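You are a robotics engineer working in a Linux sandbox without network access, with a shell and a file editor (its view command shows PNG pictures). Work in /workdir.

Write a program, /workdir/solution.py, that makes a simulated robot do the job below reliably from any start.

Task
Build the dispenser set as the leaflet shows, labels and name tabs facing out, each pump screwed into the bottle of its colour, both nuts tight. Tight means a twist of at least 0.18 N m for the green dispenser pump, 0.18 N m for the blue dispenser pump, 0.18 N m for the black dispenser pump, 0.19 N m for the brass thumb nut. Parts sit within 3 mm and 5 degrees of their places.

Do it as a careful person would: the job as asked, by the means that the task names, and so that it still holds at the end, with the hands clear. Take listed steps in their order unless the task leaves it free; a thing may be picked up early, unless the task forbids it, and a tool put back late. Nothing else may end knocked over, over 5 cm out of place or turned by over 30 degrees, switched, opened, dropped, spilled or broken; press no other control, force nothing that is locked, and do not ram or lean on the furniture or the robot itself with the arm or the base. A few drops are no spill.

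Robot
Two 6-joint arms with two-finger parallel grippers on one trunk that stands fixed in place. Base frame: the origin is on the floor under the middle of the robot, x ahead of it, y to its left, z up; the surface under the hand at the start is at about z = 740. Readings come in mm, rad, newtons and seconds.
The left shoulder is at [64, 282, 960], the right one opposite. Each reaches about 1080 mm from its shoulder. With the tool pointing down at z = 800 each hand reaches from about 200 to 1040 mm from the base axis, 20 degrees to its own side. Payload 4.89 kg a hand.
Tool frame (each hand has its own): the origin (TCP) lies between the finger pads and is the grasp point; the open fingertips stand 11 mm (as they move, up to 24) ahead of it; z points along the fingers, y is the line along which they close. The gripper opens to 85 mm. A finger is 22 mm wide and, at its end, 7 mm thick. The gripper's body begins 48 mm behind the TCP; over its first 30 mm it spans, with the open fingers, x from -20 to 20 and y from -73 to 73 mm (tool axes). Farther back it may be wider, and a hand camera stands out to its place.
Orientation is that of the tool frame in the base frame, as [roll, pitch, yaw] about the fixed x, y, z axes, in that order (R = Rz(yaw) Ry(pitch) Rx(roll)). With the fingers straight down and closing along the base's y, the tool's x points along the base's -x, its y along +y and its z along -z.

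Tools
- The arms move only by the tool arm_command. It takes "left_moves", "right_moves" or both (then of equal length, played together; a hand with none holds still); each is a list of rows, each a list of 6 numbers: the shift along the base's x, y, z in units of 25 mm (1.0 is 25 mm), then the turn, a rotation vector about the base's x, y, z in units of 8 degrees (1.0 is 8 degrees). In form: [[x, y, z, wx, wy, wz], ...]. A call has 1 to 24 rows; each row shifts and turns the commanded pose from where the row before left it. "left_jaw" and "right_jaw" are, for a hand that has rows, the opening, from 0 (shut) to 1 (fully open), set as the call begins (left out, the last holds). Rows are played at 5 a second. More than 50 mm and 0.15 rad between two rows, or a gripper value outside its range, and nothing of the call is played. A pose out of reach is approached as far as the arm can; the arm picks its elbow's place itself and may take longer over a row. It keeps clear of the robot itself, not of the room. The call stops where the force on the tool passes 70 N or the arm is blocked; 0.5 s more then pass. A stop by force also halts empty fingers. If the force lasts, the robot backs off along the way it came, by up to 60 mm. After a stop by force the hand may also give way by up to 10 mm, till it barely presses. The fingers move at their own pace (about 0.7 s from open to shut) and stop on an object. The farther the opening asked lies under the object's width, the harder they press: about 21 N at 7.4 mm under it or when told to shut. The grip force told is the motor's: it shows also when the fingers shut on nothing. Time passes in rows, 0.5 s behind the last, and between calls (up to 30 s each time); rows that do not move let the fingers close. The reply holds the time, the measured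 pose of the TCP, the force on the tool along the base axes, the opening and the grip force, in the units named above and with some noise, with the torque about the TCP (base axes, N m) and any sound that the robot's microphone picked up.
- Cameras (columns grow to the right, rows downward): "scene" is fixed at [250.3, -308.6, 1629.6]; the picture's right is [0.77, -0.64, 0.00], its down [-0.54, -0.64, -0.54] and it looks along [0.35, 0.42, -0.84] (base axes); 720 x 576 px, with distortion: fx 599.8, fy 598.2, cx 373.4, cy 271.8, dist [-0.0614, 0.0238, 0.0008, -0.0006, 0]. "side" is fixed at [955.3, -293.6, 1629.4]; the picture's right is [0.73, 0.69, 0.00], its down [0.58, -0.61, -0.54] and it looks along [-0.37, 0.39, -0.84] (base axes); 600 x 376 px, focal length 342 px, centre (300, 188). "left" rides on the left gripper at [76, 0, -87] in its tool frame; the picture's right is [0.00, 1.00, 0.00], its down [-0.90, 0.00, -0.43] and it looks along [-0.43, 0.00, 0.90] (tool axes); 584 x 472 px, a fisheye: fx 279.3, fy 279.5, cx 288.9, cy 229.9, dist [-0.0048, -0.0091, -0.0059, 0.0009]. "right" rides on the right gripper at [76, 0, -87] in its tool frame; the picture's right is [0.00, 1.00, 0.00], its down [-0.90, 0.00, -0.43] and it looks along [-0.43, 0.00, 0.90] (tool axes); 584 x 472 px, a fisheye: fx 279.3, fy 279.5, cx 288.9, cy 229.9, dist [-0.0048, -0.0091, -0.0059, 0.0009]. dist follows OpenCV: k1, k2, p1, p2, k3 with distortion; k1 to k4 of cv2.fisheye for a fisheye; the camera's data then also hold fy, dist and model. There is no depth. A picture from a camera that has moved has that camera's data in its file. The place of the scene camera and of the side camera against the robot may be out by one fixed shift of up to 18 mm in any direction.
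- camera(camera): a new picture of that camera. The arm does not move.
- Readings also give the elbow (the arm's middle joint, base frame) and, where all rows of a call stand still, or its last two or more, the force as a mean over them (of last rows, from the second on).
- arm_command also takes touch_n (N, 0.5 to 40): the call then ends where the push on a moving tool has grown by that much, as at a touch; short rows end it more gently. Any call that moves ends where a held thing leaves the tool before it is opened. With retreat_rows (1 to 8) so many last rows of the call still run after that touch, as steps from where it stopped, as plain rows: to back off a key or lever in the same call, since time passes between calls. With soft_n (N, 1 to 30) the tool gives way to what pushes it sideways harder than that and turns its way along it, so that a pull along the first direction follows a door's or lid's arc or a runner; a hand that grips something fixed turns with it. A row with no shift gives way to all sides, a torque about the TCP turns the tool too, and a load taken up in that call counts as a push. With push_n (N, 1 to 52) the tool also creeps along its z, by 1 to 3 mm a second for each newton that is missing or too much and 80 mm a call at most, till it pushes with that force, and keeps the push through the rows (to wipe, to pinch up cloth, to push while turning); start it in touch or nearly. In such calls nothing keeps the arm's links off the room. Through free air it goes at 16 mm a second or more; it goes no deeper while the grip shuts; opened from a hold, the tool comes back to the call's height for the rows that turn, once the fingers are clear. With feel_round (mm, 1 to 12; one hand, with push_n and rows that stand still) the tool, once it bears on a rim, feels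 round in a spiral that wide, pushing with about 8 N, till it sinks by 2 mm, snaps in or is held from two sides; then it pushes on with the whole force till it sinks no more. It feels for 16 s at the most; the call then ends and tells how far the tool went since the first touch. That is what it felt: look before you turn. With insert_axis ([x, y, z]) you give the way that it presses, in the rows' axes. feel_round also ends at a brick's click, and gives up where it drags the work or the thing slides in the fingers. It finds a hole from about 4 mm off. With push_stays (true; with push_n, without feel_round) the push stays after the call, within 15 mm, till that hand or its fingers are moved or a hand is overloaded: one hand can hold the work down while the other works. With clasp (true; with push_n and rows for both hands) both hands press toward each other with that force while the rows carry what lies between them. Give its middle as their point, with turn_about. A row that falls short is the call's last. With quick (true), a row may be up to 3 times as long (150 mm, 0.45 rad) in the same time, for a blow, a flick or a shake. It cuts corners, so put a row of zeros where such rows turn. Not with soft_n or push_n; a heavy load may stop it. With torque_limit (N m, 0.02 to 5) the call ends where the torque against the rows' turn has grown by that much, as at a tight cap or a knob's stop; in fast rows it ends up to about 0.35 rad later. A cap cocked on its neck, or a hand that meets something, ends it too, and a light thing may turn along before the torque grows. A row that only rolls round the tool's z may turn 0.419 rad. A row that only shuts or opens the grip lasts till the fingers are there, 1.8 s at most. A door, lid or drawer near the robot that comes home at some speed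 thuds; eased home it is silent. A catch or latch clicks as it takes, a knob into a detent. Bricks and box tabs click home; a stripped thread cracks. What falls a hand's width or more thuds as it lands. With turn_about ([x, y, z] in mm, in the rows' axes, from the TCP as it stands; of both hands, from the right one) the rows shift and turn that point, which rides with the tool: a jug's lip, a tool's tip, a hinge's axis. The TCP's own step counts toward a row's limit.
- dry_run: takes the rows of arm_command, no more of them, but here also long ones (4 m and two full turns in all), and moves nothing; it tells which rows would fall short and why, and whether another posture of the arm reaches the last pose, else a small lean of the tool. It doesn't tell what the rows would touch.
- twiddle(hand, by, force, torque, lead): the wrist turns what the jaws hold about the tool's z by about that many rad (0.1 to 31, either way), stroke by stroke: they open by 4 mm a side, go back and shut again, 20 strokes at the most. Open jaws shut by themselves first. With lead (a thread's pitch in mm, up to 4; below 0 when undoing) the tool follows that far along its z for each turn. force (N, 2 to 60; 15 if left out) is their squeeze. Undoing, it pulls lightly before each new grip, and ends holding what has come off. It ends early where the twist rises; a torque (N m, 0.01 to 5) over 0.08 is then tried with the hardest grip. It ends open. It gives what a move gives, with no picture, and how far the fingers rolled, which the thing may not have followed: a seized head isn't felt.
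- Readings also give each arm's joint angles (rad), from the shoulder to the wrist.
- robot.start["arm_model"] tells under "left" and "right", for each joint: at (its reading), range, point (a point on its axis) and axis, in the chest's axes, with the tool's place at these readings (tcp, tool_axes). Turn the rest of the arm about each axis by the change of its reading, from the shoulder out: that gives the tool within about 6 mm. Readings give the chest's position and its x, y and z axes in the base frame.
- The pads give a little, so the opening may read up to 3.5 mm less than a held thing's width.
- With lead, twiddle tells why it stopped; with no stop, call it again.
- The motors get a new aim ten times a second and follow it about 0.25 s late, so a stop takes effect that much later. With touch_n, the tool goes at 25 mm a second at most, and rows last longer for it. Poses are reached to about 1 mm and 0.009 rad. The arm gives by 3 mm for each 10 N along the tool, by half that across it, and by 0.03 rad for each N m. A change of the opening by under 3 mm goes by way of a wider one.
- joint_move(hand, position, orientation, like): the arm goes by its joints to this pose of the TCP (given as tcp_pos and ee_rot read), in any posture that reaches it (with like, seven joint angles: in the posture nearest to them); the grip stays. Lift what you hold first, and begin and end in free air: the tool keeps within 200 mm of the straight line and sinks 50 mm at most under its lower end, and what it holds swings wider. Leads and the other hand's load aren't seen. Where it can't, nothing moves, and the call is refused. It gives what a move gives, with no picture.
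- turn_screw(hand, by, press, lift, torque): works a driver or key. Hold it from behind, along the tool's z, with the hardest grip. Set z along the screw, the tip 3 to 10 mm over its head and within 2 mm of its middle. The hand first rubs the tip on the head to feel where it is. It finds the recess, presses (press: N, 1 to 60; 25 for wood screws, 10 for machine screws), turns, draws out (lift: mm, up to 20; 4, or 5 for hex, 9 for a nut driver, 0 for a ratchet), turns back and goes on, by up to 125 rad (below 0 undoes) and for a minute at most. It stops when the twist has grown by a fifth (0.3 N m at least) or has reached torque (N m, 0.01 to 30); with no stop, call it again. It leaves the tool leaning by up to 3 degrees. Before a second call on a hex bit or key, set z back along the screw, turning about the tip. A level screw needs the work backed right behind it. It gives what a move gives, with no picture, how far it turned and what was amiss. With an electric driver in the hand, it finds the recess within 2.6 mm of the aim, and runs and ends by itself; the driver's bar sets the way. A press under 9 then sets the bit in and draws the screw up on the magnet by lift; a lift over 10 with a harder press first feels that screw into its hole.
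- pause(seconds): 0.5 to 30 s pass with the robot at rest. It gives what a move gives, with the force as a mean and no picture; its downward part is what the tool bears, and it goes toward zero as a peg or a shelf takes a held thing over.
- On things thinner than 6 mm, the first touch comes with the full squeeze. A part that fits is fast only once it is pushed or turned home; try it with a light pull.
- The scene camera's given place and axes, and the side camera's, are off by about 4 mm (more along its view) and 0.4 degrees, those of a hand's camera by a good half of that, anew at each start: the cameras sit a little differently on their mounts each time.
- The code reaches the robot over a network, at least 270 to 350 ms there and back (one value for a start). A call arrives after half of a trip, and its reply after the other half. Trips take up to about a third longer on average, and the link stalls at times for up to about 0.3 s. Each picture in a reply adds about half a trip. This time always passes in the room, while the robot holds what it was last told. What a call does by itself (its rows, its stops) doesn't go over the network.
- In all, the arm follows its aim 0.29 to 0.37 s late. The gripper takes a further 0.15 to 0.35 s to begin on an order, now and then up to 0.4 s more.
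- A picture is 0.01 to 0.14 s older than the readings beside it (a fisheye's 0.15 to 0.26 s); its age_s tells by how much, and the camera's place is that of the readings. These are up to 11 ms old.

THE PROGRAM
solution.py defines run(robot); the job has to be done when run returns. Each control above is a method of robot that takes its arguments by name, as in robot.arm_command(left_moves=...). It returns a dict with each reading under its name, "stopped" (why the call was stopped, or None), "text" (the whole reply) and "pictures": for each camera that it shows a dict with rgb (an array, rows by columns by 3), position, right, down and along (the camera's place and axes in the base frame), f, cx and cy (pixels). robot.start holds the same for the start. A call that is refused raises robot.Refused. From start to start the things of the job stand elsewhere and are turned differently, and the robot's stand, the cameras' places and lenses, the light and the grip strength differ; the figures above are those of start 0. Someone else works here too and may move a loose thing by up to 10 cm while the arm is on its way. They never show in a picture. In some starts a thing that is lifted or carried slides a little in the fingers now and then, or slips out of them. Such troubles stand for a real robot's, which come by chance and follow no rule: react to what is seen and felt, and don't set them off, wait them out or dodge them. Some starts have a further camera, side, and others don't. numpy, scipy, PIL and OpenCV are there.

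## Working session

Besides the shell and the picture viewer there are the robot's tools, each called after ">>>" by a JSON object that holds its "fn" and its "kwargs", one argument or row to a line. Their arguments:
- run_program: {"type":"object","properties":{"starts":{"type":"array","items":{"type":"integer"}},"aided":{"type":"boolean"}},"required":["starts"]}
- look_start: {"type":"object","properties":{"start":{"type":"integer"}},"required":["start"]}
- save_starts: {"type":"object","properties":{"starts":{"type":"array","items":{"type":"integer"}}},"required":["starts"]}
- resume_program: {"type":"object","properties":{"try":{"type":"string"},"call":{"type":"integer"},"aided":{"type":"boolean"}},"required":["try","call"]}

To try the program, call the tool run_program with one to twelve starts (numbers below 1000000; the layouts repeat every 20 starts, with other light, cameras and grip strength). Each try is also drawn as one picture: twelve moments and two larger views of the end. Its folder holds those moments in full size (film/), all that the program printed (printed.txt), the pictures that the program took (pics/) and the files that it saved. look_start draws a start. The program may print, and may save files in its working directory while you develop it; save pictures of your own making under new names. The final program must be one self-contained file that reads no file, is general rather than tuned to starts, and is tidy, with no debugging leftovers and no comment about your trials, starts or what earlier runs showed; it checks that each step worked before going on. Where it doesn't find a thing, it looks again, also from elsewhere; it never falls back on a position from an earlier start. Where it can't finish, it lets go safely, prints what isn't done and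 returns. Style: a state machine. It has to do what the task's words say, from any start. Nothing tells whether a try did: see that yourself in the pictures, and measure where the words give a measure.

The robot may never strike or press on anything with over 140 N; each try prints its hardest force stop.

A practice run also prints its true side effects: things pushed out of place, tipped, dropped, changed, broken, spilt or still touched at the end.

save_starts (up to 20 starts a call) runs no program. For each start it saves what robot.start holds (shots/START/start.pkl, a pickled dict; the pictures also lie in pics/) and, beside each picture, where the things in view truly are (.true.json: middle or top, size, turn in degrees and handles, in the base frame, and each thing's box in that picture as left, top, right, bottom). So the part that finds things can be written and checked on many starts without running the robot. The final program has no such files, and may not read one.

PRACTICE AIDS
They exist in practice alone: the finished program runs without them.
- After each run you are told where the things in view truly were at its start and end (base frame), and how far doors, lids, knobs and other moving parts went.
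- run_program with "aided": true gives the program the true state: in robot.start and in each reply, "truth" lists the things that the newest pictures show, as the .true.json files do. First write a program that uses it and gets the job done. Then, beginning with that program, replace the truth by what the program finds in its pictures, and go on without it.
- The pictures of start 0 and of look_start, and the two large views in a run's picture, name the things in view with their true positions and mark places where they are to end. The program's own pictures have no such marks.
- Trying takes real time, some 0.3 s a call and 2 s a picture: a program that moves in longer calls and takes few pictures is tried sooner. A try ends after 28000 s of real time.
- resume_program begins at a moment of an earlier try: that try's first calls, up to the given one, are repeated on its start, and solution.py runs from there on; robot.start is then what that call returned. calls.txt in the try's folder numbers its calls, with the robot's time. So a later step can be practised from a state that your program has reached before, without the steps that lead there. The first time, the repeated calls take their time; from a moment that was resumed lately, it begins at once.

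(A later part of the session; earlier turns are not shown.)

```bash
cd /workdir && wc src/*.py && cat src/10*.py src/20*.py
```

```text
   240   1117   9112 src/10_geometry.py
   311   1927  16460 src/20_vision.py
    93    500   3759 src/30_shapes.py
   318   2175  15353 src/40_parts.py
   184   1070   8899 src/50_arm.py
   221   1636  13209 src/60_bench.py
   114    819   6294 src/70_finding.py
   611   2967  27652 src/80_job.py
  2092  12211 100738 total
import enum
import functools
import itertools
from collections import Counter, namedtuple

import cv2
import numpy as np
from scipy.spatial import ConvexHull
from scipy.spatial.transform import Rotation

# Lengths are in mm and angles in degrees, unless a name says otherwise.

# --------------------------------------------------------------------------
# Geometry
# --------------------------------------------------------------------------

X, Y, Z = np.eye(3)


def turn(vector):
    """The rotation matrix of a rotation vector."""
    return cv2.Rodrigues(np.radians(np.asarray(vector, float)))[0]


def turn_of(matrix):
    """The rotation vector of a rotation matrix."""
    return Rotation.from_matrix(matrix).as_rotvec(degrees=True)


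def wrap(angle, period=360.0):
    return (angle + period / 2) % period - period / 2


def dot(first, second):
    return np.einsum("...i,...i", first, second)


def length(vector):
    return np.sqrt(dot(vector, vector))


def unit(vector):
    return vector / (length(vector)[..., None] + 1e-12)


def heading(vector):
    return float(np.degrees(np.arctan2(vector[1], vector[0])))


class Pose:
    """A frame: its origin p, and its axes as the columns of R."""

    def __init__(self, p=(0, 0, 0), R=None):
        self.p = np.array(p, float)
        self.R = np.eye(3) if R is None else np.array(R, float)

    def __matmul__(self, other):
        return Pose(self.at(other.p), self.R @ other.R)

    def __repr__(self):
        x, y, z = self.p
        return f"[{x:.1f}, {y:.1f}, {z:.1f}] yaw {self.yaw:.1f} tilt {self.tilt:.1f}"

    def at(self, points):
        return np.asarray(points, float) @ self.R.T + self.p

    def inv(self):
        return Pose(-self.p @ self.R, self.R.T)

    def shifted(self, shift):
        return Pose(self.p + shift, self.R)

    def at_height(self, z):
        return Pose([self.p[0], self.p[1], z], self.R)

    def turned(self, vector, about=None):
        """Turned about the outer frame's axes, through a point (or its own origin)."""
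        about = self.p if about is None else about
        matrix = turn(vector)
        return Pose(about + matrix @ (self.p - about), matrix @ self.R)

    def nudged(self, step):
        """Shifted by step[:3] and turned by step[3:], in its own axes."""
        return self @ Pose(step[:3], turn(step[3:]))

    def step_to(self, other):
        """The step with which nudged() gives the other pose."""
        relative = self.inv() @ other
        return np.r_[relative.p, turn_of(relative.R)]

    @property
    def yaw(self):
        return heading(self.R[:, 0])

    @property
    def tilt(self):
        return float(np.degrees(np.arccos(np.clip(self.R[2, 2], -1, 1))))


def level(x, y, z, yaw=0.0):
    return Pose([x, y, z], turn(yaw * Z))


def pointing_down(yaw=0.0, lean=0.0):
    """Tool axes. At yaw 0 the fingers close along y; a lean points them towards +x."""
    return turn(yaw * Z) @ turn(-lean * Y) @ np.diag([-1.0, 1.0, -1.0])


def corners(xs, ys, zs):
    return np.array(list(itertools.product(xs, ys, zs)), float)


def disc(centre, radius, step):
    """The points of a level grid around a centre, the nearest first."""
    ticks = np.arange(-(radius // step), radius // step + 1) * step
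    shifts = corners(ticks, ticks, [0])
    shifts = shifts[np.argsort(length(shifts), kind="stable")]
    return centre + shifts[length(shifts) <= radius]


def skin(block, spacing):
    """Points all over the convex hull of a set of points."""
    hull = ConvexHull(block)
    points = [block[hull.vertices]]
    for a, b, c in block[hull.simplices]:
        count = int(length(np.array([a - b, b - c, c - a])).max() / spacing * 2) + 1
        u, v = np.triu_indices(count + 1)
        points.append((np.outer(u, a) + np.outer(v - u, b) + np.outer(count - v, c)) / count)
    points = np.vstack(points)
    return points[np.unique(np.rint(points / spacing), axis=0, return_index=True)[1]]


def balls(points, radius):
    """Rows of x, y, z and radius."""
    return np.c_[points, np.full(len(points), float(radius))]


class Solid:
    """A box whose upright edges are rounded. A single number for an axis is a half size."""

    def __init__(self, xs, ys, zs, radius=0.0, frame=Pose()):
        self.bounds = np.array([(-span, span) if np.isscalar(span) else span for span in (xs, ys, zs)], float)
        self.radius, self.frame = radius, frame
        self.middle = frame.at(self.bounds.mean(1))
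        self.half = np.ptp(self.bounds, axis=1) / 2
        self.extent = abs(frame.R) @ self.half

    def moved(self, pose):
        return Solid(*self.bounds, self.radius, pose @ self.frame)

    def distance(self, points):
        over = abs((points - self.middle) @ self.frame.R) - self.half
        flat, up = over[..., :2] + self.radius, over[..., 2]
        side = length(np.maximum(flat, 0)) + np.minimum(flat.max(-1), 0) - self.radius
        return np.hypot(np.maximum(side, 0), np.maximum(up, 0)) + np.minimum(np.maximum(side, up), 0)

    def far_side(self, eye, rays):
        """How far from the eye each ray leaves the solid; endless if it misses."""
        half = self.half - 0.15 * self.radius * (X + Y)
        start, rays = (eye - self.middle) @ self.frame.R, rays @ self.frame.R + 1e-9
        enters, leaves = (-start / rays - abs(half / rays)).max(-1), (-start / rays + abs(half / rays)).min(-1)
        return np.where(leaves > np.maximum(enters, 0), leaves, np.inf)

    def block(self):
        """The solid as a convex set of points."""
        core = corners(*np.outer(self.half - [self.radius, self.radius, 0], (-1, 1)))
        ring = np.array([turn(angle * Z) @ X for angle in range(0, 360, 30)]) * self.radius
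        points = np.unique((core[:, None] + ring).reshape(-1, 3).round(6), axis=0)
        return self.middle + points @ self.frame.R.T


def clearance(spheres, solids, enough):
    """How far some balls keep off the solids, counted up to what is enough."""
    points, radii = spheres[:, :3], spheres[:, 3]
    margin = radii.max() + enough
    low, high = points.min(0), points.max(0)
    middle, extent = (low + high) / 2, (high - low) / 2 + margin
    gap = enough
    for solid in solids:
        if (abs(solid.middle - middle) < solid.extent + extent).all():
            near = (abs(points - solid.middle) < solid.extent + margin).all(1)
            gap = (solid.distance(points[near]) - radii[near]).min(initial=gap)
    return gap


# --------------------------------------------------------------------------
# The hand's shape, in the tool frame
# --------------------------------------------------------------------------

FULL_OPENING = 85.0
CAMERA = np.array([76.0, 0.0, -87.0])


def fingertip(opening):
    """How far the fingertips stand ahead of the TCP."""
    return float(np.interp(opening, [0, 20, 28, 38, 48, 60, 72, 85],
                           [23.7, 23.9, 23.5, 22.6, 21.2, 18.9, 15.7, 11.0]))


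def gripper_blocks(opening):
    """The fingers, their links and the palm, as convex sets of points in the tool frame."""
    half, tip = opening / 2, fingertip(opening)
    knuckle_y = np.interp(opening, [0, 38, 85], [62, 67, 69])
    knuckle_z = np.interp(opening, [0, 38, 85], [-62, -75, -91])
    pad = corners((-11, 11), (half, half + 7.5), (tip, tip - 38))
    back = corners((-11, 11), (half + 6, half + 13), (tip - 6, tip - 38))
    links = np.vstack([corners((-14, 14), (half + 1, half + 13), [tip - 38]),
                       corners((-14, 14), [half + 31], [tip - 45]),
                       corners((-14, 14), [knuckle_y], [knuckle_z]),
                       corners((-20, 20), (half + 1, half + 13), [tip - 46]),
                       corners((-20, 20), (6, 30), [-84])])
    palm = np.vstack([corners((-12, 12), (-20, 20), [-49]), corners((-18, 18), (-40, 40), [-85])])
    return [block * [1, side, 1] for block in (pad, back, links) for side in (-1, 1)] + [palm]


@functools.cache
def hand_balls(opening):
    """Balls that cover the hand, with some room to spare."""
    blocks = gripper_blocks(opening) + [corners((-54, -30), (-22, 22), (-85, -121)),
                                        corners((64, 97), (-16, 16), (-84, -115)),
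                                        corners((35, 66), (-16, 16), (-105, -126)),
                                        corners((-20, 20), (-45, 45), (-85, -102)),
                                        Solid(38, 38, (-205, -102), 38).block()]
    return np.vstack([balls(skin(block, 5), 1.5) for block in blocks[:4]]
                     + [balls(skin(block, 9), 4) for block in blocks[4:]])


def backed_off(tool, rise):
    """The tool raised by so much, along a way on which the open fingers slide off what is between them."""
    closing = tool.R[:, 1]
    way = Z - closing[2] * closing
    return tool.shifted(rise * way / way[2])


def viewpoint(target, distance, bearing, slant):
    """The tool pose whose camera looks at a target along a bearing, slant degrees off the vertical."""
    axes = pointing_down(bearing, slant - 15)
    return Pose(target - distance * pointing_down(bearing, slant)[:, 2] - axes @ CAMERA, axes)


# --------------------------------------------------------------------------
# Pictures, and fitting a part's edges to them
# --------------------------------------------------------------------------

# Weights of red, green and blue whose sum rises on the way off a thing of that colour.
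TINTS = {"green": (1.2, -1.4, 0.4), "blue": (1.2, 0.0, -1.0), "brass": (-0.7, -0.3, 1.0), "wood": (-0.6, -0.2, 1.0),
         "black": (0.33, 0.33, 0.33), "shade": (0.33, 0.33, 0.33), "steel": (0.33, 0.33, 0.33),
         "glass": (0.33, 0.33, 0.33)}


def is_coloured(rgb, colour):
    """Which of these balanced pixels may be of that colour. Steel mirrors any colour."""
    red, green, blue = np.moveaxis(rgb, -1, 0)
    if colour == "green":
        return green > 1.25 * np.maximum(red, blue) + 0.015
    if colour == "blue":
        return (blue > 1.35 * red + 0.03) & (blue > green)
    if colour == "brass":
        glaring = (green > 1) & (blue < 0.84 * green)
        return ((blue < 0.42 * green - 0.02) | glaring) & (green > 0.6 * red) & (green < red + 0.2 * glaring)
    if colour == "black":
        return (rgb.max(-1) < 0.36) & (np.maximum(green, blue) < 1.25 * red + 0.04) & (red < blue + 0.14)
    return np.ones(red.shape, bool)


class Mount:
    """How a hand camera sits against its stated place, as a step for Pose.nudged."""

    SPREAD = np.array([3.0, 3.0, 6.0, 0.4, 0.4, 0.4])

    def __init__(self):
        self.error = np.zeros(6)


class View:
    """A picture of a hand camera, balanced so that the table is grey. sight tells how far each pixel sees."""

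    def __init__(self, picture, mount, tool, opening):
        left, _, right = np.linalg.svd(np.array([picture[k] for k in ("right", "down", "along")]).T)
        self.stated = Pose(picture["position"], left @ right)
        self.mount, self.tool = mount, tool
        self.focal = np.array([picture["f"], picture.get("fy", picture["f"])])
        self.centre = np.array([picture["cx"], picture["cy"]])
        self.dist = np.array(picture["dist"][:4], float)
        self.rgb = picture["rgb"].astype(np.float32)
        self.sight = self._lens_circle()
        self.hide(tool.at(block) for block in gripper_blocks(opening))
        self._balance()

    @property
    def pose(self):
        return self.stated.nudged(self.mount.error)

    def _lens_circle(self):
        rows, columns = np.indices(self.rgb.shape[:2])
        inside = np.hypot(columns - self.centre[0], rows - self.centre[1]) < 1.03 * self.focal[0]
        inside[:3] = inside[-3:] = inside[:, :3] = inside[:, -3:] = False
        return inside * np.float32(5000)

    def _balance(self):
        pixels = self.rgb[::3, ::3][self.sight[::3, ::3] > 0] + 1
        grey = pixels.mean(1)
        bright = pixels[(grey >= np.median(grey)) & (grey <= np.percentile(grey, 97))]
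        tint = np.log(bright / bright.mean(1, keepdims=True))
        cast = np.zeros(3)
        for width in (0.12, 0.08, 0.05, 0.03, 0.03):
            weight = np.exp(-0.5 * (length(tint - cast) / width) ** 2) + 1e-12
            cast = weight @ tint / weight.sum()
        self.rgb *= (np.exp(-cast) / np.percentile(grey, 80)).astype(np.float32)
        self.smooth = cv2.GaussianBlur(self.rgb, (0, 0), 0.7)

    def hide(self, blocks, margin=6):
        """Leave out what lies behind these convex sets of points."""
        for block in blocks:
            first, second = np.triu_indices(len(block), 1)
            share = np.linspace(0, 1, 6)[:, None, None]
            points = (block[first] * share + block[second] * (1 - share)).reshape(-1, 3)
            hull = cv2.convexHull(np.rint(self.project(points)).astype(np.int32))
            cv2.fillConvexPoly(self.sight, hull, 0)
            cv2.polylines(self.sight, [hull], True, 0, 2 * margin)

    def heed(self, solids, decoys):
        """Leave out what lies behind the solids, and all that is in line with the decoys."""
        flat = (np.dstack(np.indices(self.sight.shape)[::-1, 1::3, 1::3]) - self.centre) / self.focal
        rays = np.dstack([unit(flat) * np.sin(length(flat))[..., None], np.cos(length(flat))]) @ self.pose.R.T
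        sight = np.min([solid.far_side(self.pose.p, rays) for solid in solids], 0)
        for solid in decoys:
            sight[cv2.dilate(np.isfinite(solid.far_side(self.pose.p, rays)).astype(np.uint8), None) > 0] = 0
        sight = cv2.resize(sight.astype(np.float32), self.sight.shape[::-1], interpolation=cv2.INTER_NEAREST)
        self.sight = np.minimum(self.sight, sight)
        return self

    def project(self, points):
        pose = self.pose
        local = (points - pose.p) @ pose.R
        radius = np.hypot(local[..., 0], local[..., 1]) + 1e-9
        angle = np.minimum(np.arctan2(radius, local[..., 2]), 1.5)
        bent = angle * np.polyval([*self.dist[::-1], 1], angle * angle)
        return local[..., :2] * (bent / radius)[..., None] * self.focal + self.centre

    def sees(self, points, pixels):
        return sample(self.sight, pixels, cv2.INTER_NEAREST) > length(points - self.pose.p)

    def shows(self, points, detail):
        """Which points are in sight, and near enough to make out a detail of that size."""
        return self.sees(points, self.project(points)) & (1.4 * length(points - self.pose.p) < detail * self.focal[0])

    def gaps(self, points, colour):
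        """How far each point lies, across the line of sight, from the nearest patch of that colour."""
        pixels = cv2.distanceTransform((~is_coloured(self.smooth, colour)).astype(np.uint8), cv2.DIST_L2, 3)
        return sample(pixels, self.project(points), cv2.INTER_NEAREST) * length(points - self.pose.p) / self.focal[0]


def sample(image, pixels, how=cv2.INTER_LINEAR):
    """The image's values at an array of (column, row) places; zero outside of it."""
    flat = pixels.reshape(-1, 2)
    padded = np.zeros(((len(flat) // 512 + 1) * 512, 2), np.float32)
    padded[:len(flat)] = flat
    values = cv2.remap(image, padded.reshape(-1, 512, 2), None, how)
    return values.reshape(len(padded), -1)[:len(flat)].reshape(pixels.shape[:-1] + image.shape[2:])


class Edges:
    """Points along a part's edges, in its own frame.

    Each has the edge's direction (along), the way off the part (out), the normals of the faces beside
    it and the part's colour there. It shows where just one of those faces is seen; a print has only one.
    """

    FIELDS = ("point", "along", "out", "face", "other_face", "colour")

    def __init__(self, point, along, out, face, other_face, colour):
        self.point, self.along, self.out, self.face, self.other_face = (
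            np.array(np.broadcast_to(value, np.shape(point)), float) for value in (point, along, out, face, other_face))
        self.colour = np.array(np.broadcast_to(colour, len(point)))
        self.tint = np.array([TINTS[name] for name in self.colour]).reshape(-1, 3)
        self.signed = ~np.isin(self.colour, ("steel", "glass"))

    def __add__(self, other):
        return Edges(*(np.concatenate([getattr(self, name), getattr(other, name)]) for name in self.FIELDS))

    def __getitem__(self, which):
        return Edges(*(getattr(self, name)[which] for name in self.FIELDS))

    def moved(self, pose):
        return Edges(pose.at(self.point), *(getattr(self, name) @ pose.R.T for name in self.FIELDS[1:-1]), self.colour)

    def showing(self, eye):
        """Which points show from the eye (or from each of several eyes), given in the part's frame."""
        first, second = (eye @ face.T - (self.point * face).sum(1) for face in (self.face, self.other_face))
        steep = first > 0.22 * length(eye - self.point.mean(0))[..., None]
        return np.where(self.other_face.any(1), (first > 0) != (second > 0), steep)

    def painted(self, rgb, which=slice(None)):
        """Which of these pixels, taken at some of the points, have the part's colour."""
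        result = np.zeros(rgb.shape[:-1], bool)
        for name in set(self.colour):
            rows = (self.colour == name)[which]
            result[rows] = is_coloured(rgb[rows], name)
        return result


class Match:
    """The edge in one view that lies nearest to each showing point of a part."""

    STEP = 0.5

    def __init__(self, edges, pose, view, reach):
        edges = edges[edges.showing(pose.inv().at(view.pose.p))]
        pixel = view.project(pose.at(edges.point))
        along = unit(view.project(pose.at(edges.point + 0.2 * edges.along)) - pixel)
        normal = along[:, ::-1] * [1, -1]
        outward = view.project(pose.at(edges.point + 0.2 * edges.out)) - pixel
        normal *= np.where((normal * outward).sum(1) < 0, -1, 1)[:, None]
        offset, strength = self._strongest(edges, view, pixel, along, normal, reach)
        target = pixel + offset[:, None] * normal
        seen = view.sees(pose.at(edges.point), np.stack([pixel, target])).all(0)
        found = seen & (strength > 0.035)
        self.view, self.showing, self.expected = view, len(pixel), int(seen.sum())
        self.point, self.target, self.normal = edges.point[found], target[found], normal[found]
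        self.weight = np.minimum(strength[found] / 0.12, 1)

    def _strongest(self, edges, view, pixel, along, normal, reach):
        offsets = np.arange(-reach - 3, reach + 1.6, self.STEP)
        line = pixel[:, None] + offsets[:, None] * normal[:, None]
        colour = sum(sample(view.rgb, line + side * along[:, None], cv2.INTER_CUBIC)
                     for side in (-1.5, -0.5, 0.5, 1.5)) / 4
        painted = edges.painted(colour)
        value, grey = (colour[:, 3:] * edges.tint[:, None]).sum(2), colour[:, 6:-3].mean(2)
        slope = value[:, 4:] + value[:, 3:-1] - value[:, 1:-3] - value[:, :-4]
        slope = np.where(edges.signed[:, None], slope, abs(slope)) / 1.5
        before, here, after = slope[:, :-2], slope[:, 1:-1], slope[:, 2:]
        peak = (here >= before) & (here > after) & (painted[:, :-9] | painted[:, 3:-6])
        strength, offsets = np.where(peak, here, 0) / (grey + 0.15), offsets[6:-3]
        merit = np.sqrt(np.clip(strength, 1e-9, 0.5)) * np.exp(-0.7 * (offsets / reach) ** 2)
        best = np.arange(len(pixel)), merit.argmax(1)
        fine = (after - before)[best] / (2 * np.maximum((2 * here - before - after)[best], 1e-6))
        return offsets[best[1]] + self.STEP * np.clip(fine, -0.5, 0.5), strength[best]

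    def misses(self, pose):
        return ((self.view.project(pose.at(self.point)) - self.target) * self.normal).sum(1)

    def hits(self, pose, within=1.2):
        return self.weight[abs(self.misses(pose)) < within].sum()


class Fit:
    """A part's pose as fitted to its edges in some views, beginning at a guess.

    spread says how far the guess may be off (0 holds it fixed), as a step in the given frame or else
    in level axes at the part's origin. The mounts that are named are fitted along with it.
    quality is the share of the expected edge points that were found in their place, best_quality is
    that share in the two best views alone, and doubt is what is left of the spread.
    """

    def __init__(self, edges, guess, views, spread, reaches=(6, 4, 2.5, 2, 2), frame=None, mounts=()):
        self.frame, self.mounts = frame or Pose(guess.p), mounts
        self.guess = self.frame.inv() @ guess
        spread = np.concatenate([spread] + [mount.SPREAD for mount in mounts]).astype(float)
        state = np.concatenate([np.zeros(6)] + [mount.error for mount in mounts])
        free = np.flatnonzero(spread)
        prior = np.diag(spread[free] ** -2)
        for reach in reaches:
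            self.matches = [Match(edges, self._take(state), view, reach) for view in views]
            misses = self._misses(state)
            slopes = np.stack([(self._misses(state + 0.01 * np.eye(len(state))[i]) - misses) / 0.01
                               for i in free], 1)
            trust = np.concatenate([match.weight for match in self.matches])
            step = np.zeros(len(free))
            for width in reach * np.array([0.8, 0.5, 0.3, 0.25, 0.25]):
                weighted = slopes.T * trust / (1 + ((misses + slopes @ step) / width) ** 2)
                certainty = weighted @ slopes + prior
                step = -np.linalg.solve(certainty, weighted @ misses + prior @ state[free])
            state[free] += step
        self.pose = self._take(state)
        hits, expected, showing = np.array([(match.hits(self.pose), match.expected, match.showing)
                                            for match in self.matches]).T
        self.expected = expected.sum()
        self.quality = hits.sum() / max(self.expected, 12)
        self.best_quality = np.sort(hits / np.maximum(np.maximum(expected, 0.7 * showing), 12))[-2:].mean()
        doubt = np.zeros(len(state))
        doubt[free] = np.sqrt(np.diag(np.linalg.inv(certainty)))
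        self.doubt = doubt[:6]

    def _take(self, state):
        for index, mount in enumerate(self.mounts, 1):
            mount.error = state[6 * index:6 * index + 6].copy()
        return self.frame.nudged(state[:6]) @ self.guess

    def _misses(self, state):
        pose = self._take(state)
        return np.concatenate([match.misses(pose) for match in self.matches])


def contrast(edges, origins, axes, views, gap):
    """For the edges put in each of many frames: how well the colour steps across them (-1 to 1)."""
    total, count = np.zeros(len(origins)), np.zeros(len(origins))
    axes = np.broadcast_to(axes, (len(origins), 3, 3))
    for view in views:
        shown = np.flatnonzero(view.shows(origins + axes @ edges.point.mean(0), gap))
        eyes = np.einsum("ni,nij->nj", view.pose.p - origins, axes)
        frame, which = np.nonzero(edges.showing(eyes[shown]))
        frame, points = shown[frame], edges.point[which]
        across = unit(np.cross(edges.along[which], eyes[frame] - points))
        across *= gap * np.sign(dot(across, edges.out[which]))[:, None]
        beside = np.stack([origins[frame] + dot(axes[frame], (points + side * across)[:, None]) for side in (-1, 1)])
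        pixels = view.project(beside)
        seen = view.sees(beside[0], pixels).all(0)
        inside, outside = sample(view.smooth, pixels)
        rise = np.tanh(dot(np.log((outside + 0.08) / (inside + 0.08)), edges.tint[which]) / 0.3)
        rise = np.minimum(np.where(edges.signed[which], rise, abs(rise)), 0.3 + edges.painted(inside, which))
        total += np.bincount(frame, rise * seen, len(origins))
        count += np.bincount(frame, 0.4 + 0.6 * seen, len(origins))
    return total / (count + 10)


def leaders(scores, origins, axes, apart, keep):
    """The poses with the best scores, no two of them close together."""
    best = []
    for index in np.argsort(-scores):
        if len(best) < keep and scores[index] > 0.1 and all(length(origins[index] - pose.p) > apart for pose in best):
            best.append(Pose(origins[index], axes[index]))
    return best


def search(edges, origins, yaws, views, gap, keep=1):
    """The upright poses that suit the views best, of all at these origins and yaws."""
    found = []
    for yaw in yaws:
        scores = contrast(edges, origins, turn(yaw * Z), views, gap)
        found += [(scores[i], origins[i], turn(yaw * Z)) for i in np.argsort(-scores)[:20 * keep]]
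    return leaders(*map(np.array, zip(*found)), 7 * gap, keep) if found else []


def climb(edges, origins, axes, views, gap, keep):
    """The poses that suit the views best, as reached from the most promising frames in ever smaller steps."""
    random = np.random.default_rng(0)
    levers = np.sqrt([(np.cross(edges.point, axis) ** 2).sum(1).mean() for axis in (X, Y, Z)])
    scores = contrast(edges, origins, axes, views, 1.3 * gap)
    for count, size in ((200, 1.0), (150, 1.0), (100, 1.0), (70, 0.7), (50, 0.5), (40, 0.35), (30, 0.25)):
        parents = np.repeat(np.argsort(-scores)[:count], 25)
        steps = gap * size * random.standard_t(2, (len(parents), 6)) * (random.random((len(parents), 6)) < 0.5)
        steps[::25] = 0
        origins = origins[parents] + dot(axes[parents], steps[:, None, :3])
        axes = axes[parents] @ Rotation.from_rotvec(steps[:, 3:] / levers).as_matrix()
        scores = contrast(edges, origins, axes, views, (0.5 + 0.5 * size) * gap)
        best = scores.reshape(-1, 25).argmax(1) + np.arange(0, len(parents), 25)
        scores, origins, axes = scores[best], origins[best], axes[best]
    return leaders(scores, origins, axes, 0.6 * gap, keep)
```

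```bash
cd /workdir && cat src/30*.py src/40*.py
```

```text
# --------------------------------------------------------------------------
# Shapes. An outline is a pair: points in the plane z = 0, and their outward normals.
# --------------------------------------------------------------------------

NO_FACE = np.zeros(3)


def bearings(angles):
    angles = np.radians(angles)
    return np.c_[np.cos(angles), np.sin(angles), 0 * angles]


def oval(half_x, half_y, angles):
    """The outline of an ellipse, where its normals have these headings."""
    normals, size = bearings(angles), [half_x, half_y, 0]
    return unit(normals * size) * size, normals


def circle(radius, count):
    return oval(radius, radius, np.arange(count) * 360 / count)


def rectangle(half_x, half_y, spacing, radius=0.0):
    """The outline of a rectangle with rounded corners."""
    points, normals = [], []
    for quarter in range(4):
        half_out, half_side = np.roll([half_x, half_y], quarter)
        axes = turn(90 * quarter * Z)
        straight = half_side - radius
        count = int(np.ceil(2 * straight / spacing))
        for side in (np.arange(count) + 0.5) / count * 2 * straight - straight:
            points.append(axes @ [half_out, side, 0])
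            normals.append(axes @ X)
        count = int(round(radius * np.pi / 2 / spacing))
        for normal in bearings((np.arange(count) + 0.5) / max(count, 1) * 90):
            points.append(axes @ ([half_out - radius, straight, 0] + radius * normal))
            normals.append(axes @ normal)
    return np.array(points), np.array(normals)


def teardrop(radius, tip_x, tip_radius, droop):
    """The outline of a pump's head, which sinks a little towards its tip."""
    share = np.linspace(0.1, 0.95, 9)
    share = np.r_[np.zeros(13), share, np.ones(5), share]
    normals = bearings(np.r_[np.arange(90, 271, 15), [283] * 9, np.arange(-60, 61, 30), [77] * 9])
    radii = radius + share * (tip_radius - radius) + 2 * share * (1 - share)
    return normals * radii[:, None] + np.outer(share, tip_x * X) - np.outer(share ** 2, droop * Z), normals


def rim(outline, middle, colour):
    """The edge of an opening in a level face."""
    points, normals = outline
    return Edges(points + middle, np.cross(Z, normals), normals, Z, NO_FACE, colour)


def border(outline, z, out, colour):
    """The upper or lower edge of what is printed round an upright prism."""
    points, normals = outline
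    return Edges(points + z * Z, np.cross(Z, normals), out, normals, NO_FACE, colour)


def slab(outline, bottom, top, colour):
    """The upper and lower edges of an upright prism, as far as they bound it in a view."""
    points, normals = outline
    lower, upper = (Edges(points + z * Z, np.cross(Z, normals), normals + 0.3 * face, face, normals, colour)
                    for z, face in ((bottom, -Z), (top, Z)))
    return lower + upper


def flanks(outline, heights, colour):
    """The upright lines that bound a prism in a view."""
    normals = np.tile(bearings(np.arange(5, 360, 10)), (len(heights), 1))
    points = outline[0][(outline[0] @ normals.T).argmax(0)] + np.outer(np.repeat(heights, 36), Z)
    return Edges(points, Z, normals, normals @ turn(5 * Z), normals @ turn(-5 * Z), colour)


# The base's frame lies on the table under the middle pocket; the name tabs are on its -x side.
BASE_TOP = 32.0
POCKET_PITCH = 72.0
POST_Y = 128.0
TROUGH_X = -47.0
SLOT_X = -78.0


@functools.cache
def base_edges(spacing):
    edges = slab(rectangle(61.9, 145.9, 2 * spacing), 0, BASE_TOP, "wood").moved(Pose(-30 * X))
    for y in (-POCKET_PITCH, 0, POCKET_PITCH):
        edges += rim(rectangle(19.85, 25.3, spacing, 16.3), [0, y, BASE_TOP], "shade")
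        edges += rim(rectangle(3.1, 27.6, spacing), [SLOT_X, y, BASE_TOP], "shade")
    return edges


# --------------------------------------------------------------------------
# The parts. A part's frame has its origin under its middle, x along its length and its label on -y.
# --------------------------------------------------------------------------

# pose: the tool in the part's frame; opening: of the fingers on their way there.
Grasp = namedtuple("Grasp", "pose width opening cost")


def pinch(point, depth, yaw, lean, width, opening, cost=0.0):
    """A grasp at a point of the part, with the fingertips going past it by a depth."""
    pose = Pose(point, pointing_down(yaw, lean)).nudged([0, 0, depth - fingertip(width), 0, 0, 0])
    return Grasp(pose, width, opening, cost)


def rolled(grasps, rolls):
    return [grasp._replace(pose=grasp.pose @ level(0, 0, 0, roll)) for grasp in grasps for roll in rolls]


def either_way(grasps):
    """These grasps, with the camera on either side."""
    return rolled(grasps, (0, 180))


def facing(pose, view):
    """The direction from a part to a camera, in the part's frame."""
    return unit(pose.inv().at(view.pose.p))


class Part:
    """What is known of one part. The subclasses describe each kind:

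    solids   its shape
    stand    the shape of what it is stored in
    heights  how high over the table it stands: where it is stored, and elsewhere
    yaws     the turns at which it is searched for
    grain    the step in which it is searched for
    core     a point of it, with its colour showing within a halo of that from any side
    socket   how much of its foot is hidden once it is put in
    grasps   the ways to hold it for putting it in
    rescues  further ways to hold it, for when it has fallen
    spins    the turns about its z that leave it the same
    flips    the axes about which a half turn leaves its edges the same
    entry    how far over where it is set on it is clear of the set
    sunk     how far over where it is set on it has found its way in
    guides   the points of it that have to find their way in
    pitch    the pitch of its thread, which runs over an angle of thread
    turning  the grasp for screwing it, which may be taken at several yaws
    """

    stand = ()
    heights = (0,)
    grain = 4.0
    socket = 0.0
    spins = (0,)
    flips = (X, Y, Z)
    guides = ((0, 0, 0),)
    pitch, thread = 0.0, 0.0

    def __init__(self, name, colour, base, place):
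        self.name, self.colour = name, colour
        self.goal, self.table = base @ level(*place, -90), base.p[2]
        self.pose = None
        self.measured = False
        self.last_seen = None
        self.stored_at = None
        self.in_the_way = False
        self.failed_takes = []
        self.taken = False
        self.seated = False
        self.turned = 0.0
        self.tight = False
        self.finished = False
        self.lift = max(self.entry + 5, 22)
        self.skin = np.vstack([np.r_[solid.block(), skin(solid.block(), 8)] for solid in self.solids])
        self.edges, self.sunken_edges = self.edges_above(0.5), self.edges_above(self.socket)

    @property
    def set_on(self):
        """Where it is let go of: its goal, or the start of its thread."""
        return self.goal.turned(self.thread * Z).shifted(self.pitch * self.thread / 360 * Z)

    def seen_at(self, pose):
        """Keep where it has been seen. Till it is first taken, its stand is with it."""
        self.pose, self.last_seen = pose, pose.at(self.core)
        if not self.taken and pose.tilt < 3 and abs(pose.p[2] - self.table - self.heights[0]) < 3:
            self.stored_at = pose

    def top(self, pose):
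        return pose.at(self.skin)[:, 2].max()

    def bottom(self, pose):
        return pose.at(self.skin)[:, 2].min()

    def is_near(self, pose, place):
        """Whether the part is about at a place, whichever way round."""
        return bool(place) and length(pose.at(self.middle) - place.at(self.middle)) < 6

    @property
    def middle(self):
        heights = self.edges.point[:, 2]
        return (heights.min() + heights.max()) / 2 * Z

    def edges_at(self, pose):
        return self.sunken_edges if length(pose.p - self.goal.p) < 6 else self.edges

    def rescues_at(self, pose):
        return self.rescues

    def likely(self, cores, views):
        """Those of the places for its core at which most views show the part's colour."""
        shown = np.array([view.shows(cores, 0.6 * self.grain) for view in views])
        votes = (shown & np.array([view.gaps(cores, self.colour) <= self.halo for view in views])).sum(0)
        return cores[(votes >= 2) & (votes > 0.4 * shown.sum(0))]

    def evidence(self, pose, views):
        """How much speaks for a pose against its flips."""
        return -pose.tilt

    def right_way_round(self, pose, views, expected):
        """The pose or that flip of it which the views speak for; failing that, the one nearest to what is expected."""
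        ways = [pose] + [pose.turned(180 * pose.R @ axis, pose.at(self.middle)) for axis in self.flips]
        return max(ways, key=lambda way: self.evidence(way, views) + 0.03 * np.trace(way.R.T @ expected.R))


class Bottle(Part):
    BAND = (24.8, 19.6)
    solids = (Solid(24.5, 19, (0, 106), 18), Solid(13, 13, (106, 128), 13))
    yaws = (0, 60, 120)
    core, halo = 84 * Z, 22
    grasps = [pinch([0, 0, 82 + abs(lean) / 6], 8, yaw, lean, 38, opening, abs(lean - 2) + (58 - opening))
              for yaw in (0, 180) for lean in range(-48, 49, 12) for opening in (58, 48)]
    rescues = either_way([pinch(z * Z, depth, yaw, lean, width, width + room, abs(z - 66) / 2 + 28 - room - depth)
                          for yaw, width in ((0, 38), (90, 49)) for lean in range(-135, 136, 15)
                          for z in (66, 86, 44, 22) for depth, room in ((8, 20), (8, 10), (1, 10))]
                         + [pinch(119 * Z, 3, yaw, 90, 24, 38, 60) for yaw in range(0, 360, 15)])
    entry, sunk = 31.0, 8.0

    def edges_above(self, z):
        band = oval(*self.BAND, np.arange(0, 360, 7.5))
        return (border(band, 88.3, Z, self.colour) + border(band, 79.8, -Z, self.colour)
                + flanks(band, (81, 84, 87), self.colour))

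    def stripe(self):
        """The lower edge of the stripe that heads the label."""
        return border(oval(*self.BAND, np.arange(-135, -44, 7.5)), 74.3, -Z, self.colour)

    def labelled_edges(self):
        """The band and the label's stripe, whose ends tell the bottle's yaw."""
        sides = np.repeat([-1, 1], 8)
        points, normals = oval(*self.BAND, 52.5 * sides - 90)
        heights = np.outer(np.tile(np.linspace(75.4, 76.2, 8), 2), Z)
        ends = Edges(points + heights, Z, np.cross(Z, normals) * sides[:, None], normals, NO_FACE, self.colour)
        return self.edges + self.stripe() + ends

    def evidence(self, pose, views):
        """The label's stripe tells the front, and the glass walls tell which end is the foot."""
        def share(edges, reach):
            matches = [Match(edges, pose, view, reach) for view in views]
            return sum(match.hits(pose, 0.6 * reach) - 0.2 * match.expected for match in matches)

        walls = flanks(oval(*self.BAND, np.arange(0, 360, 5)), range(6, 50, 4), "glass")
        return share(self.stripe(), 2) + share(walls, 6) if pose.tilt < 135 else -np.inf

    def right_way_round(self, pose, views, expected):
        pose = super().right_way_round(pose, views, expected)
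        return Fit(self.labelled_edges(), pose, views, [2, 2, 0, 0, 0, 8], frame=pose).pose


class Bar(Part):
    solids = (Solid(143, 24, (0, 4)),)
    stand = (Solid((-107, -95), 32, (-14, 0)), Solid((95, 107), 32, (-14, 0)), Solid(100, 5, (-14, -10)))
    heights, yaws, grain = (14, 0), range(0, 180, 6), 7.0
    core = 2 * Z
    grasps = [pinch(2 * Z, depth, 0, lean, 48, 64, abs(lean) + 9 - depth)
              for lean in (-15, 0, 15) for depth in (9, 5, 1.5)]
    rescues = [pinch([x, 0, 2], depth, 0, 0, 48, 55, abs(x) - depth) for x in (-20, 0, 20) for depth in (5, 1.5)]
    spins = (0, 180)
    entry, sunk = 23.0, 6.0
    guides = ((POST_Y, 0, 0), (-POST_Y, 0, 0))

    def edges_above(self, z):
        edges = slab(rectangle(142.8, 23.7, 7), 0, 4, self.colour)
        points, normals = circle(16.8, 23)
        for x in (-POCKET_PITCH, 0, POCKET_PITCH):
            edges += slab((points + x * X, -normals), 0, 4, self.colour)
        return edges

    def likely(self, cores, views):
        """Steel has no colour of its own, so the bar is told by its middle hole."""
        hole = rim(circle(16.8, 12), 2 * Z, self.colour)
        return cores[np.argsort(-contrast(hole, cores, np.eye(3), views, 4))[:150]]


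class Nut(Part):
    solids = (Solid(13.5, 13.5, (0, 14), 13.5),)
    yaws = (0,)
    core, halo = 10 * Z, 5
    grasps = [pinch(7 * Z, depth - abs(lean) / 14, 0, lean, 27, opening, abs(lean) + (43 - opening))
              for lean in range(-28, 29, 7) for opening, depth in ((43, 4), (34, 1.5))]
    rescues = either_way(pinch([x, 0, z], depth, 0, lean, 27, opening, 43 - opening) for opening in (43, 34)
                         for x, z, depth, lean in ((0, 10, 3, 45), (0, 9, 5, 70), (0, 9, 6, 90), (0, 9, 5, 110),
                                                   (3.5, 2.5, 3, 135), (0, 8, 1, 160), (0, 8, 4, 180)))
    spins = range(0, 360, 10)
    entry, sunk = 10.0, 3.0
    pitch, thread = 1.0, 2160.0
    turning, turning_yaws = pinch(7 * Z, 3.5, 0, 0, 27, 37), range(0, 360, 30)

    def edges_above(self, z):
        return slab(circle(12.8, 36), 3.9, 13.8, self.colour) + flanks(circle(12.8, 72), (6, 9, 12), self.colour)

    def evidence(self, pose, views):
        """Its top is plain. The boss under it shows from below by its shading, and from the side by its colour."""
        face = np.vstack([circle(radius, 24)[0] for radius in np.arange(5.5, 10)])
        plane = face + Z
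        signs = []
        for view in views:
            up = facing(pose, view)[2]
            if abs(up) > 0.7:
                grey = sample(view.smooth, view.project(pose.at(face + 14 * (up > 0) * Z))).mean(1) + 1e-3
                shading = (grey - plane @ np.linalg.pinv(plane) @ grey).std() / grey.mean()
                signs.append(np.sign(up) * (1 - shading / 0.07))
            elif abs(up) < 0.35:
                boss = sample(view.smooth, view.project(pose.at(circle(5, 12)[0] + Z)))
                signs.append(is_coloured(boss, self.colour).mean())
        return np.median(signs) if signs else 0


class Pump(Part):
    """Its frame lies under the collar, with x along the nozzle."""

    solids = (Solid(14, 14, (0, 17), 14), Solid(6, 6, (-22, 33), 6), Solid(10, 10, (33, 48), 10),
              Solid((0, 32), 5, (38, 48), 4), Solid(2.5, 2.5, (-108, 0), 2.5))
    stand = (Solid(29, 36, (-115, 0)), Solid(45, 36, (-115, -111)))
    heights, yaws = (115,), range(0, 360, 20)
    core, halo = 8 * Z, 9
    grasps = [pinch(9 * Z, depth, yaw, lean, 28, 41, abs(lean)) for yaw in (0, 180)
              for lean, depth in ((0, 3.5), (-12, 3.5), (12, 3.5), (-22, 3), (22, 3), (-32, 1.5), (32, 1.5))]
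    flips = ()
    entry, sunk = 127.0, 5.0
    pitch, thread = 3.0, 536.0
    turning, turning_yaws = pinch(9 * Z, 3.5, 0, 0, 28, 39), (0, 180)

    def edges_above(self, z):
        return (slab(circle(13.6, 36), 1.6, 15.2, self.colour) + flanks(circle(13.6, 72), (4, 8, 12), self.colour)
                + slab(teardrop(8.9, 26.5, 3.1, 2), 43.5, 46.7, self.colour))

    def rescues_at(self, pose):
        """It may lie on any side, and is taken from the upper one: round its collar, across it, or by its tube."""
        grasps = []
        for yaw in heading(-pose.R[2]) + np.arange(-48, 49, 12):
            grasps += [pinch(9 * Z, depth, yaw, lean, 28, opening, 41 - opening) for opening in (41, 35)
                       for lean, depth in ((0, 3.5), (45, 2.5), (65, 4), (90, 5), (115, 4), (135, 2.5))]
            grasps += rolled([pinch(8.5 * Z, -8, yaw, 90, 16.5, 24, 60)], [90])
            grasps += [pinch(z * Z, 3 - abs(lean - 90) / 15, yaw, lean, 4.5, 9 - z // 8, -z)
                       for z in (-45, -70, -95) for lean in (55, 75, 90, 105, 120, 140)]
        return either_way(grasps)


class Trough(Part):
    solids = (Solid(110, 18, (0, 2.5)), Solid((-110, -107), 18, (0, 16)), Solid((107, 110), 18, (0, 16)),
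              Solid(110, (-18, -15), (0, 16)), Solid(110, (15, 18), (0, 16)))
    yaws, grain = range(0, 180, 6), 7.0
    core, halo, socket = 8 * Z, 16, 6.0
    grasps = [pinch([108.6, 0, 12], 3.4, yaw, 18, 3, 20) for yaw in (90, 270)]
    rescues = ([pinch([x, 0, 9], 4, 0, 0, 35.5, 50, abs(x)) for x in (-50, 0, 50)]
               + either_way(pinch([108.6, 6 * side, 13], 0, 90 * side, 45, 3, 20) for side in (-1, 1)))
    spins = (0, 180)
    entry, sunk = 13.0, 2.5
    guides = ((110, 0, 0), (-110, 0, 0))

    def edges_above(self, z):
        return slab(rectangle(109.7, 17.7, 4), z, 14.9, self.colour)


class Tab(Part):
    solids = (Solid(27, 2.5, (0, 28)),)
    stand = (Solid(36, 20, (-5, 9)),)
    heights, yaws = (5, 0), range(-180, 0, 12)
    core, halo, socket = 19 * Z, 5, 8.5
    grasps = [pinch(20 * Z, depth, 90, lean, 54, 68, abs(lean - 15))
              for lean, depth in ((15, 6), (22, 5), (30, 4), (0, 8))]
    rescues = either_way([pinch([0, side * y, z], depth, 90, side * lean, 54, opening, 68 - opening)
                          for side in (-1, 1) for opening in (68, 60)
                          for y, z, depth, lean in ((0, 20, 6, 15), (-6.9, 13, 1.2, 45), (0, 14, 1.5, 90),
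                                                    (-6.9, 15, 1.2, 135), (0, 8, 6, 165))]
                         + rolled([pinch(14 * Z, 1.5, 90, lean, 28, 36, 20) for lean in (-90, 90)], [90]))
    entry, sunk = 14.0, 5.0

    def edges_above(self, z):
        return (slab(rectangle(26.6, 2.55, 3), z, 27.3, self.colour)
                + flanks((corners((-26.6, 26.6), (-2.5, 2.5), [0]), None), (13, 16, 19, 22, 25), self.colour))

    def edges_at(self, pose):
        in_its_stand = abs(self.bottom(pose) - self.table - self.heights[0]) < 2
        return self.sunken_edges if in_its_stand and pose.tilt < 20 else super().edges_at(pose)

    def evidence(self, pose, views):
        """The name is lettered across the upper half of its front."""
        rows = pose.at(corners(np.arange(-20, 20, 0.5), [-2.5], (17.5, 19, 20.5)))
        total = 0.0
        for view in views:
            if facing(pose, view)[1] < -0.35:
                grey = sample(view.smooth, view.project(rows)).mean(1).reshape(-1, 3)
                total += min((grey - cv2.blur(grey, (1, 15))).std() / (grey.mean() + 0.05) / 0.035, 3) - 1
        return total


def leaflet_parts(base):
    """All parts with their goals, in the order of the leaflet."""
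    row = (("black", -POCKET_PITCH), ("blue", 0), ("green", POCKET_PITCH))
    return ([Bottle(f"{colour} bottle", colour, base, (0, y, 6)) for colour, y in row]
            + [Bar("locking bar", "steel", base, (0, 0, 114))]
            + [Nut(f"{side} nut", "brass", base, (0, y, 118)) for side, y in (("left", POST_Y), ("right", -POST_Y))]
            + [Pump(f"{colour} pump", colour, base, (0, y, 120)) for colour, y in row]
            + [Trough("drip trough", "black", base, (TROUGH_X, 0, 26))]
            + [Tab(f"{colour} name tab", colour, base, (SLOT_X, y, 22)) for colour, y in row])
```

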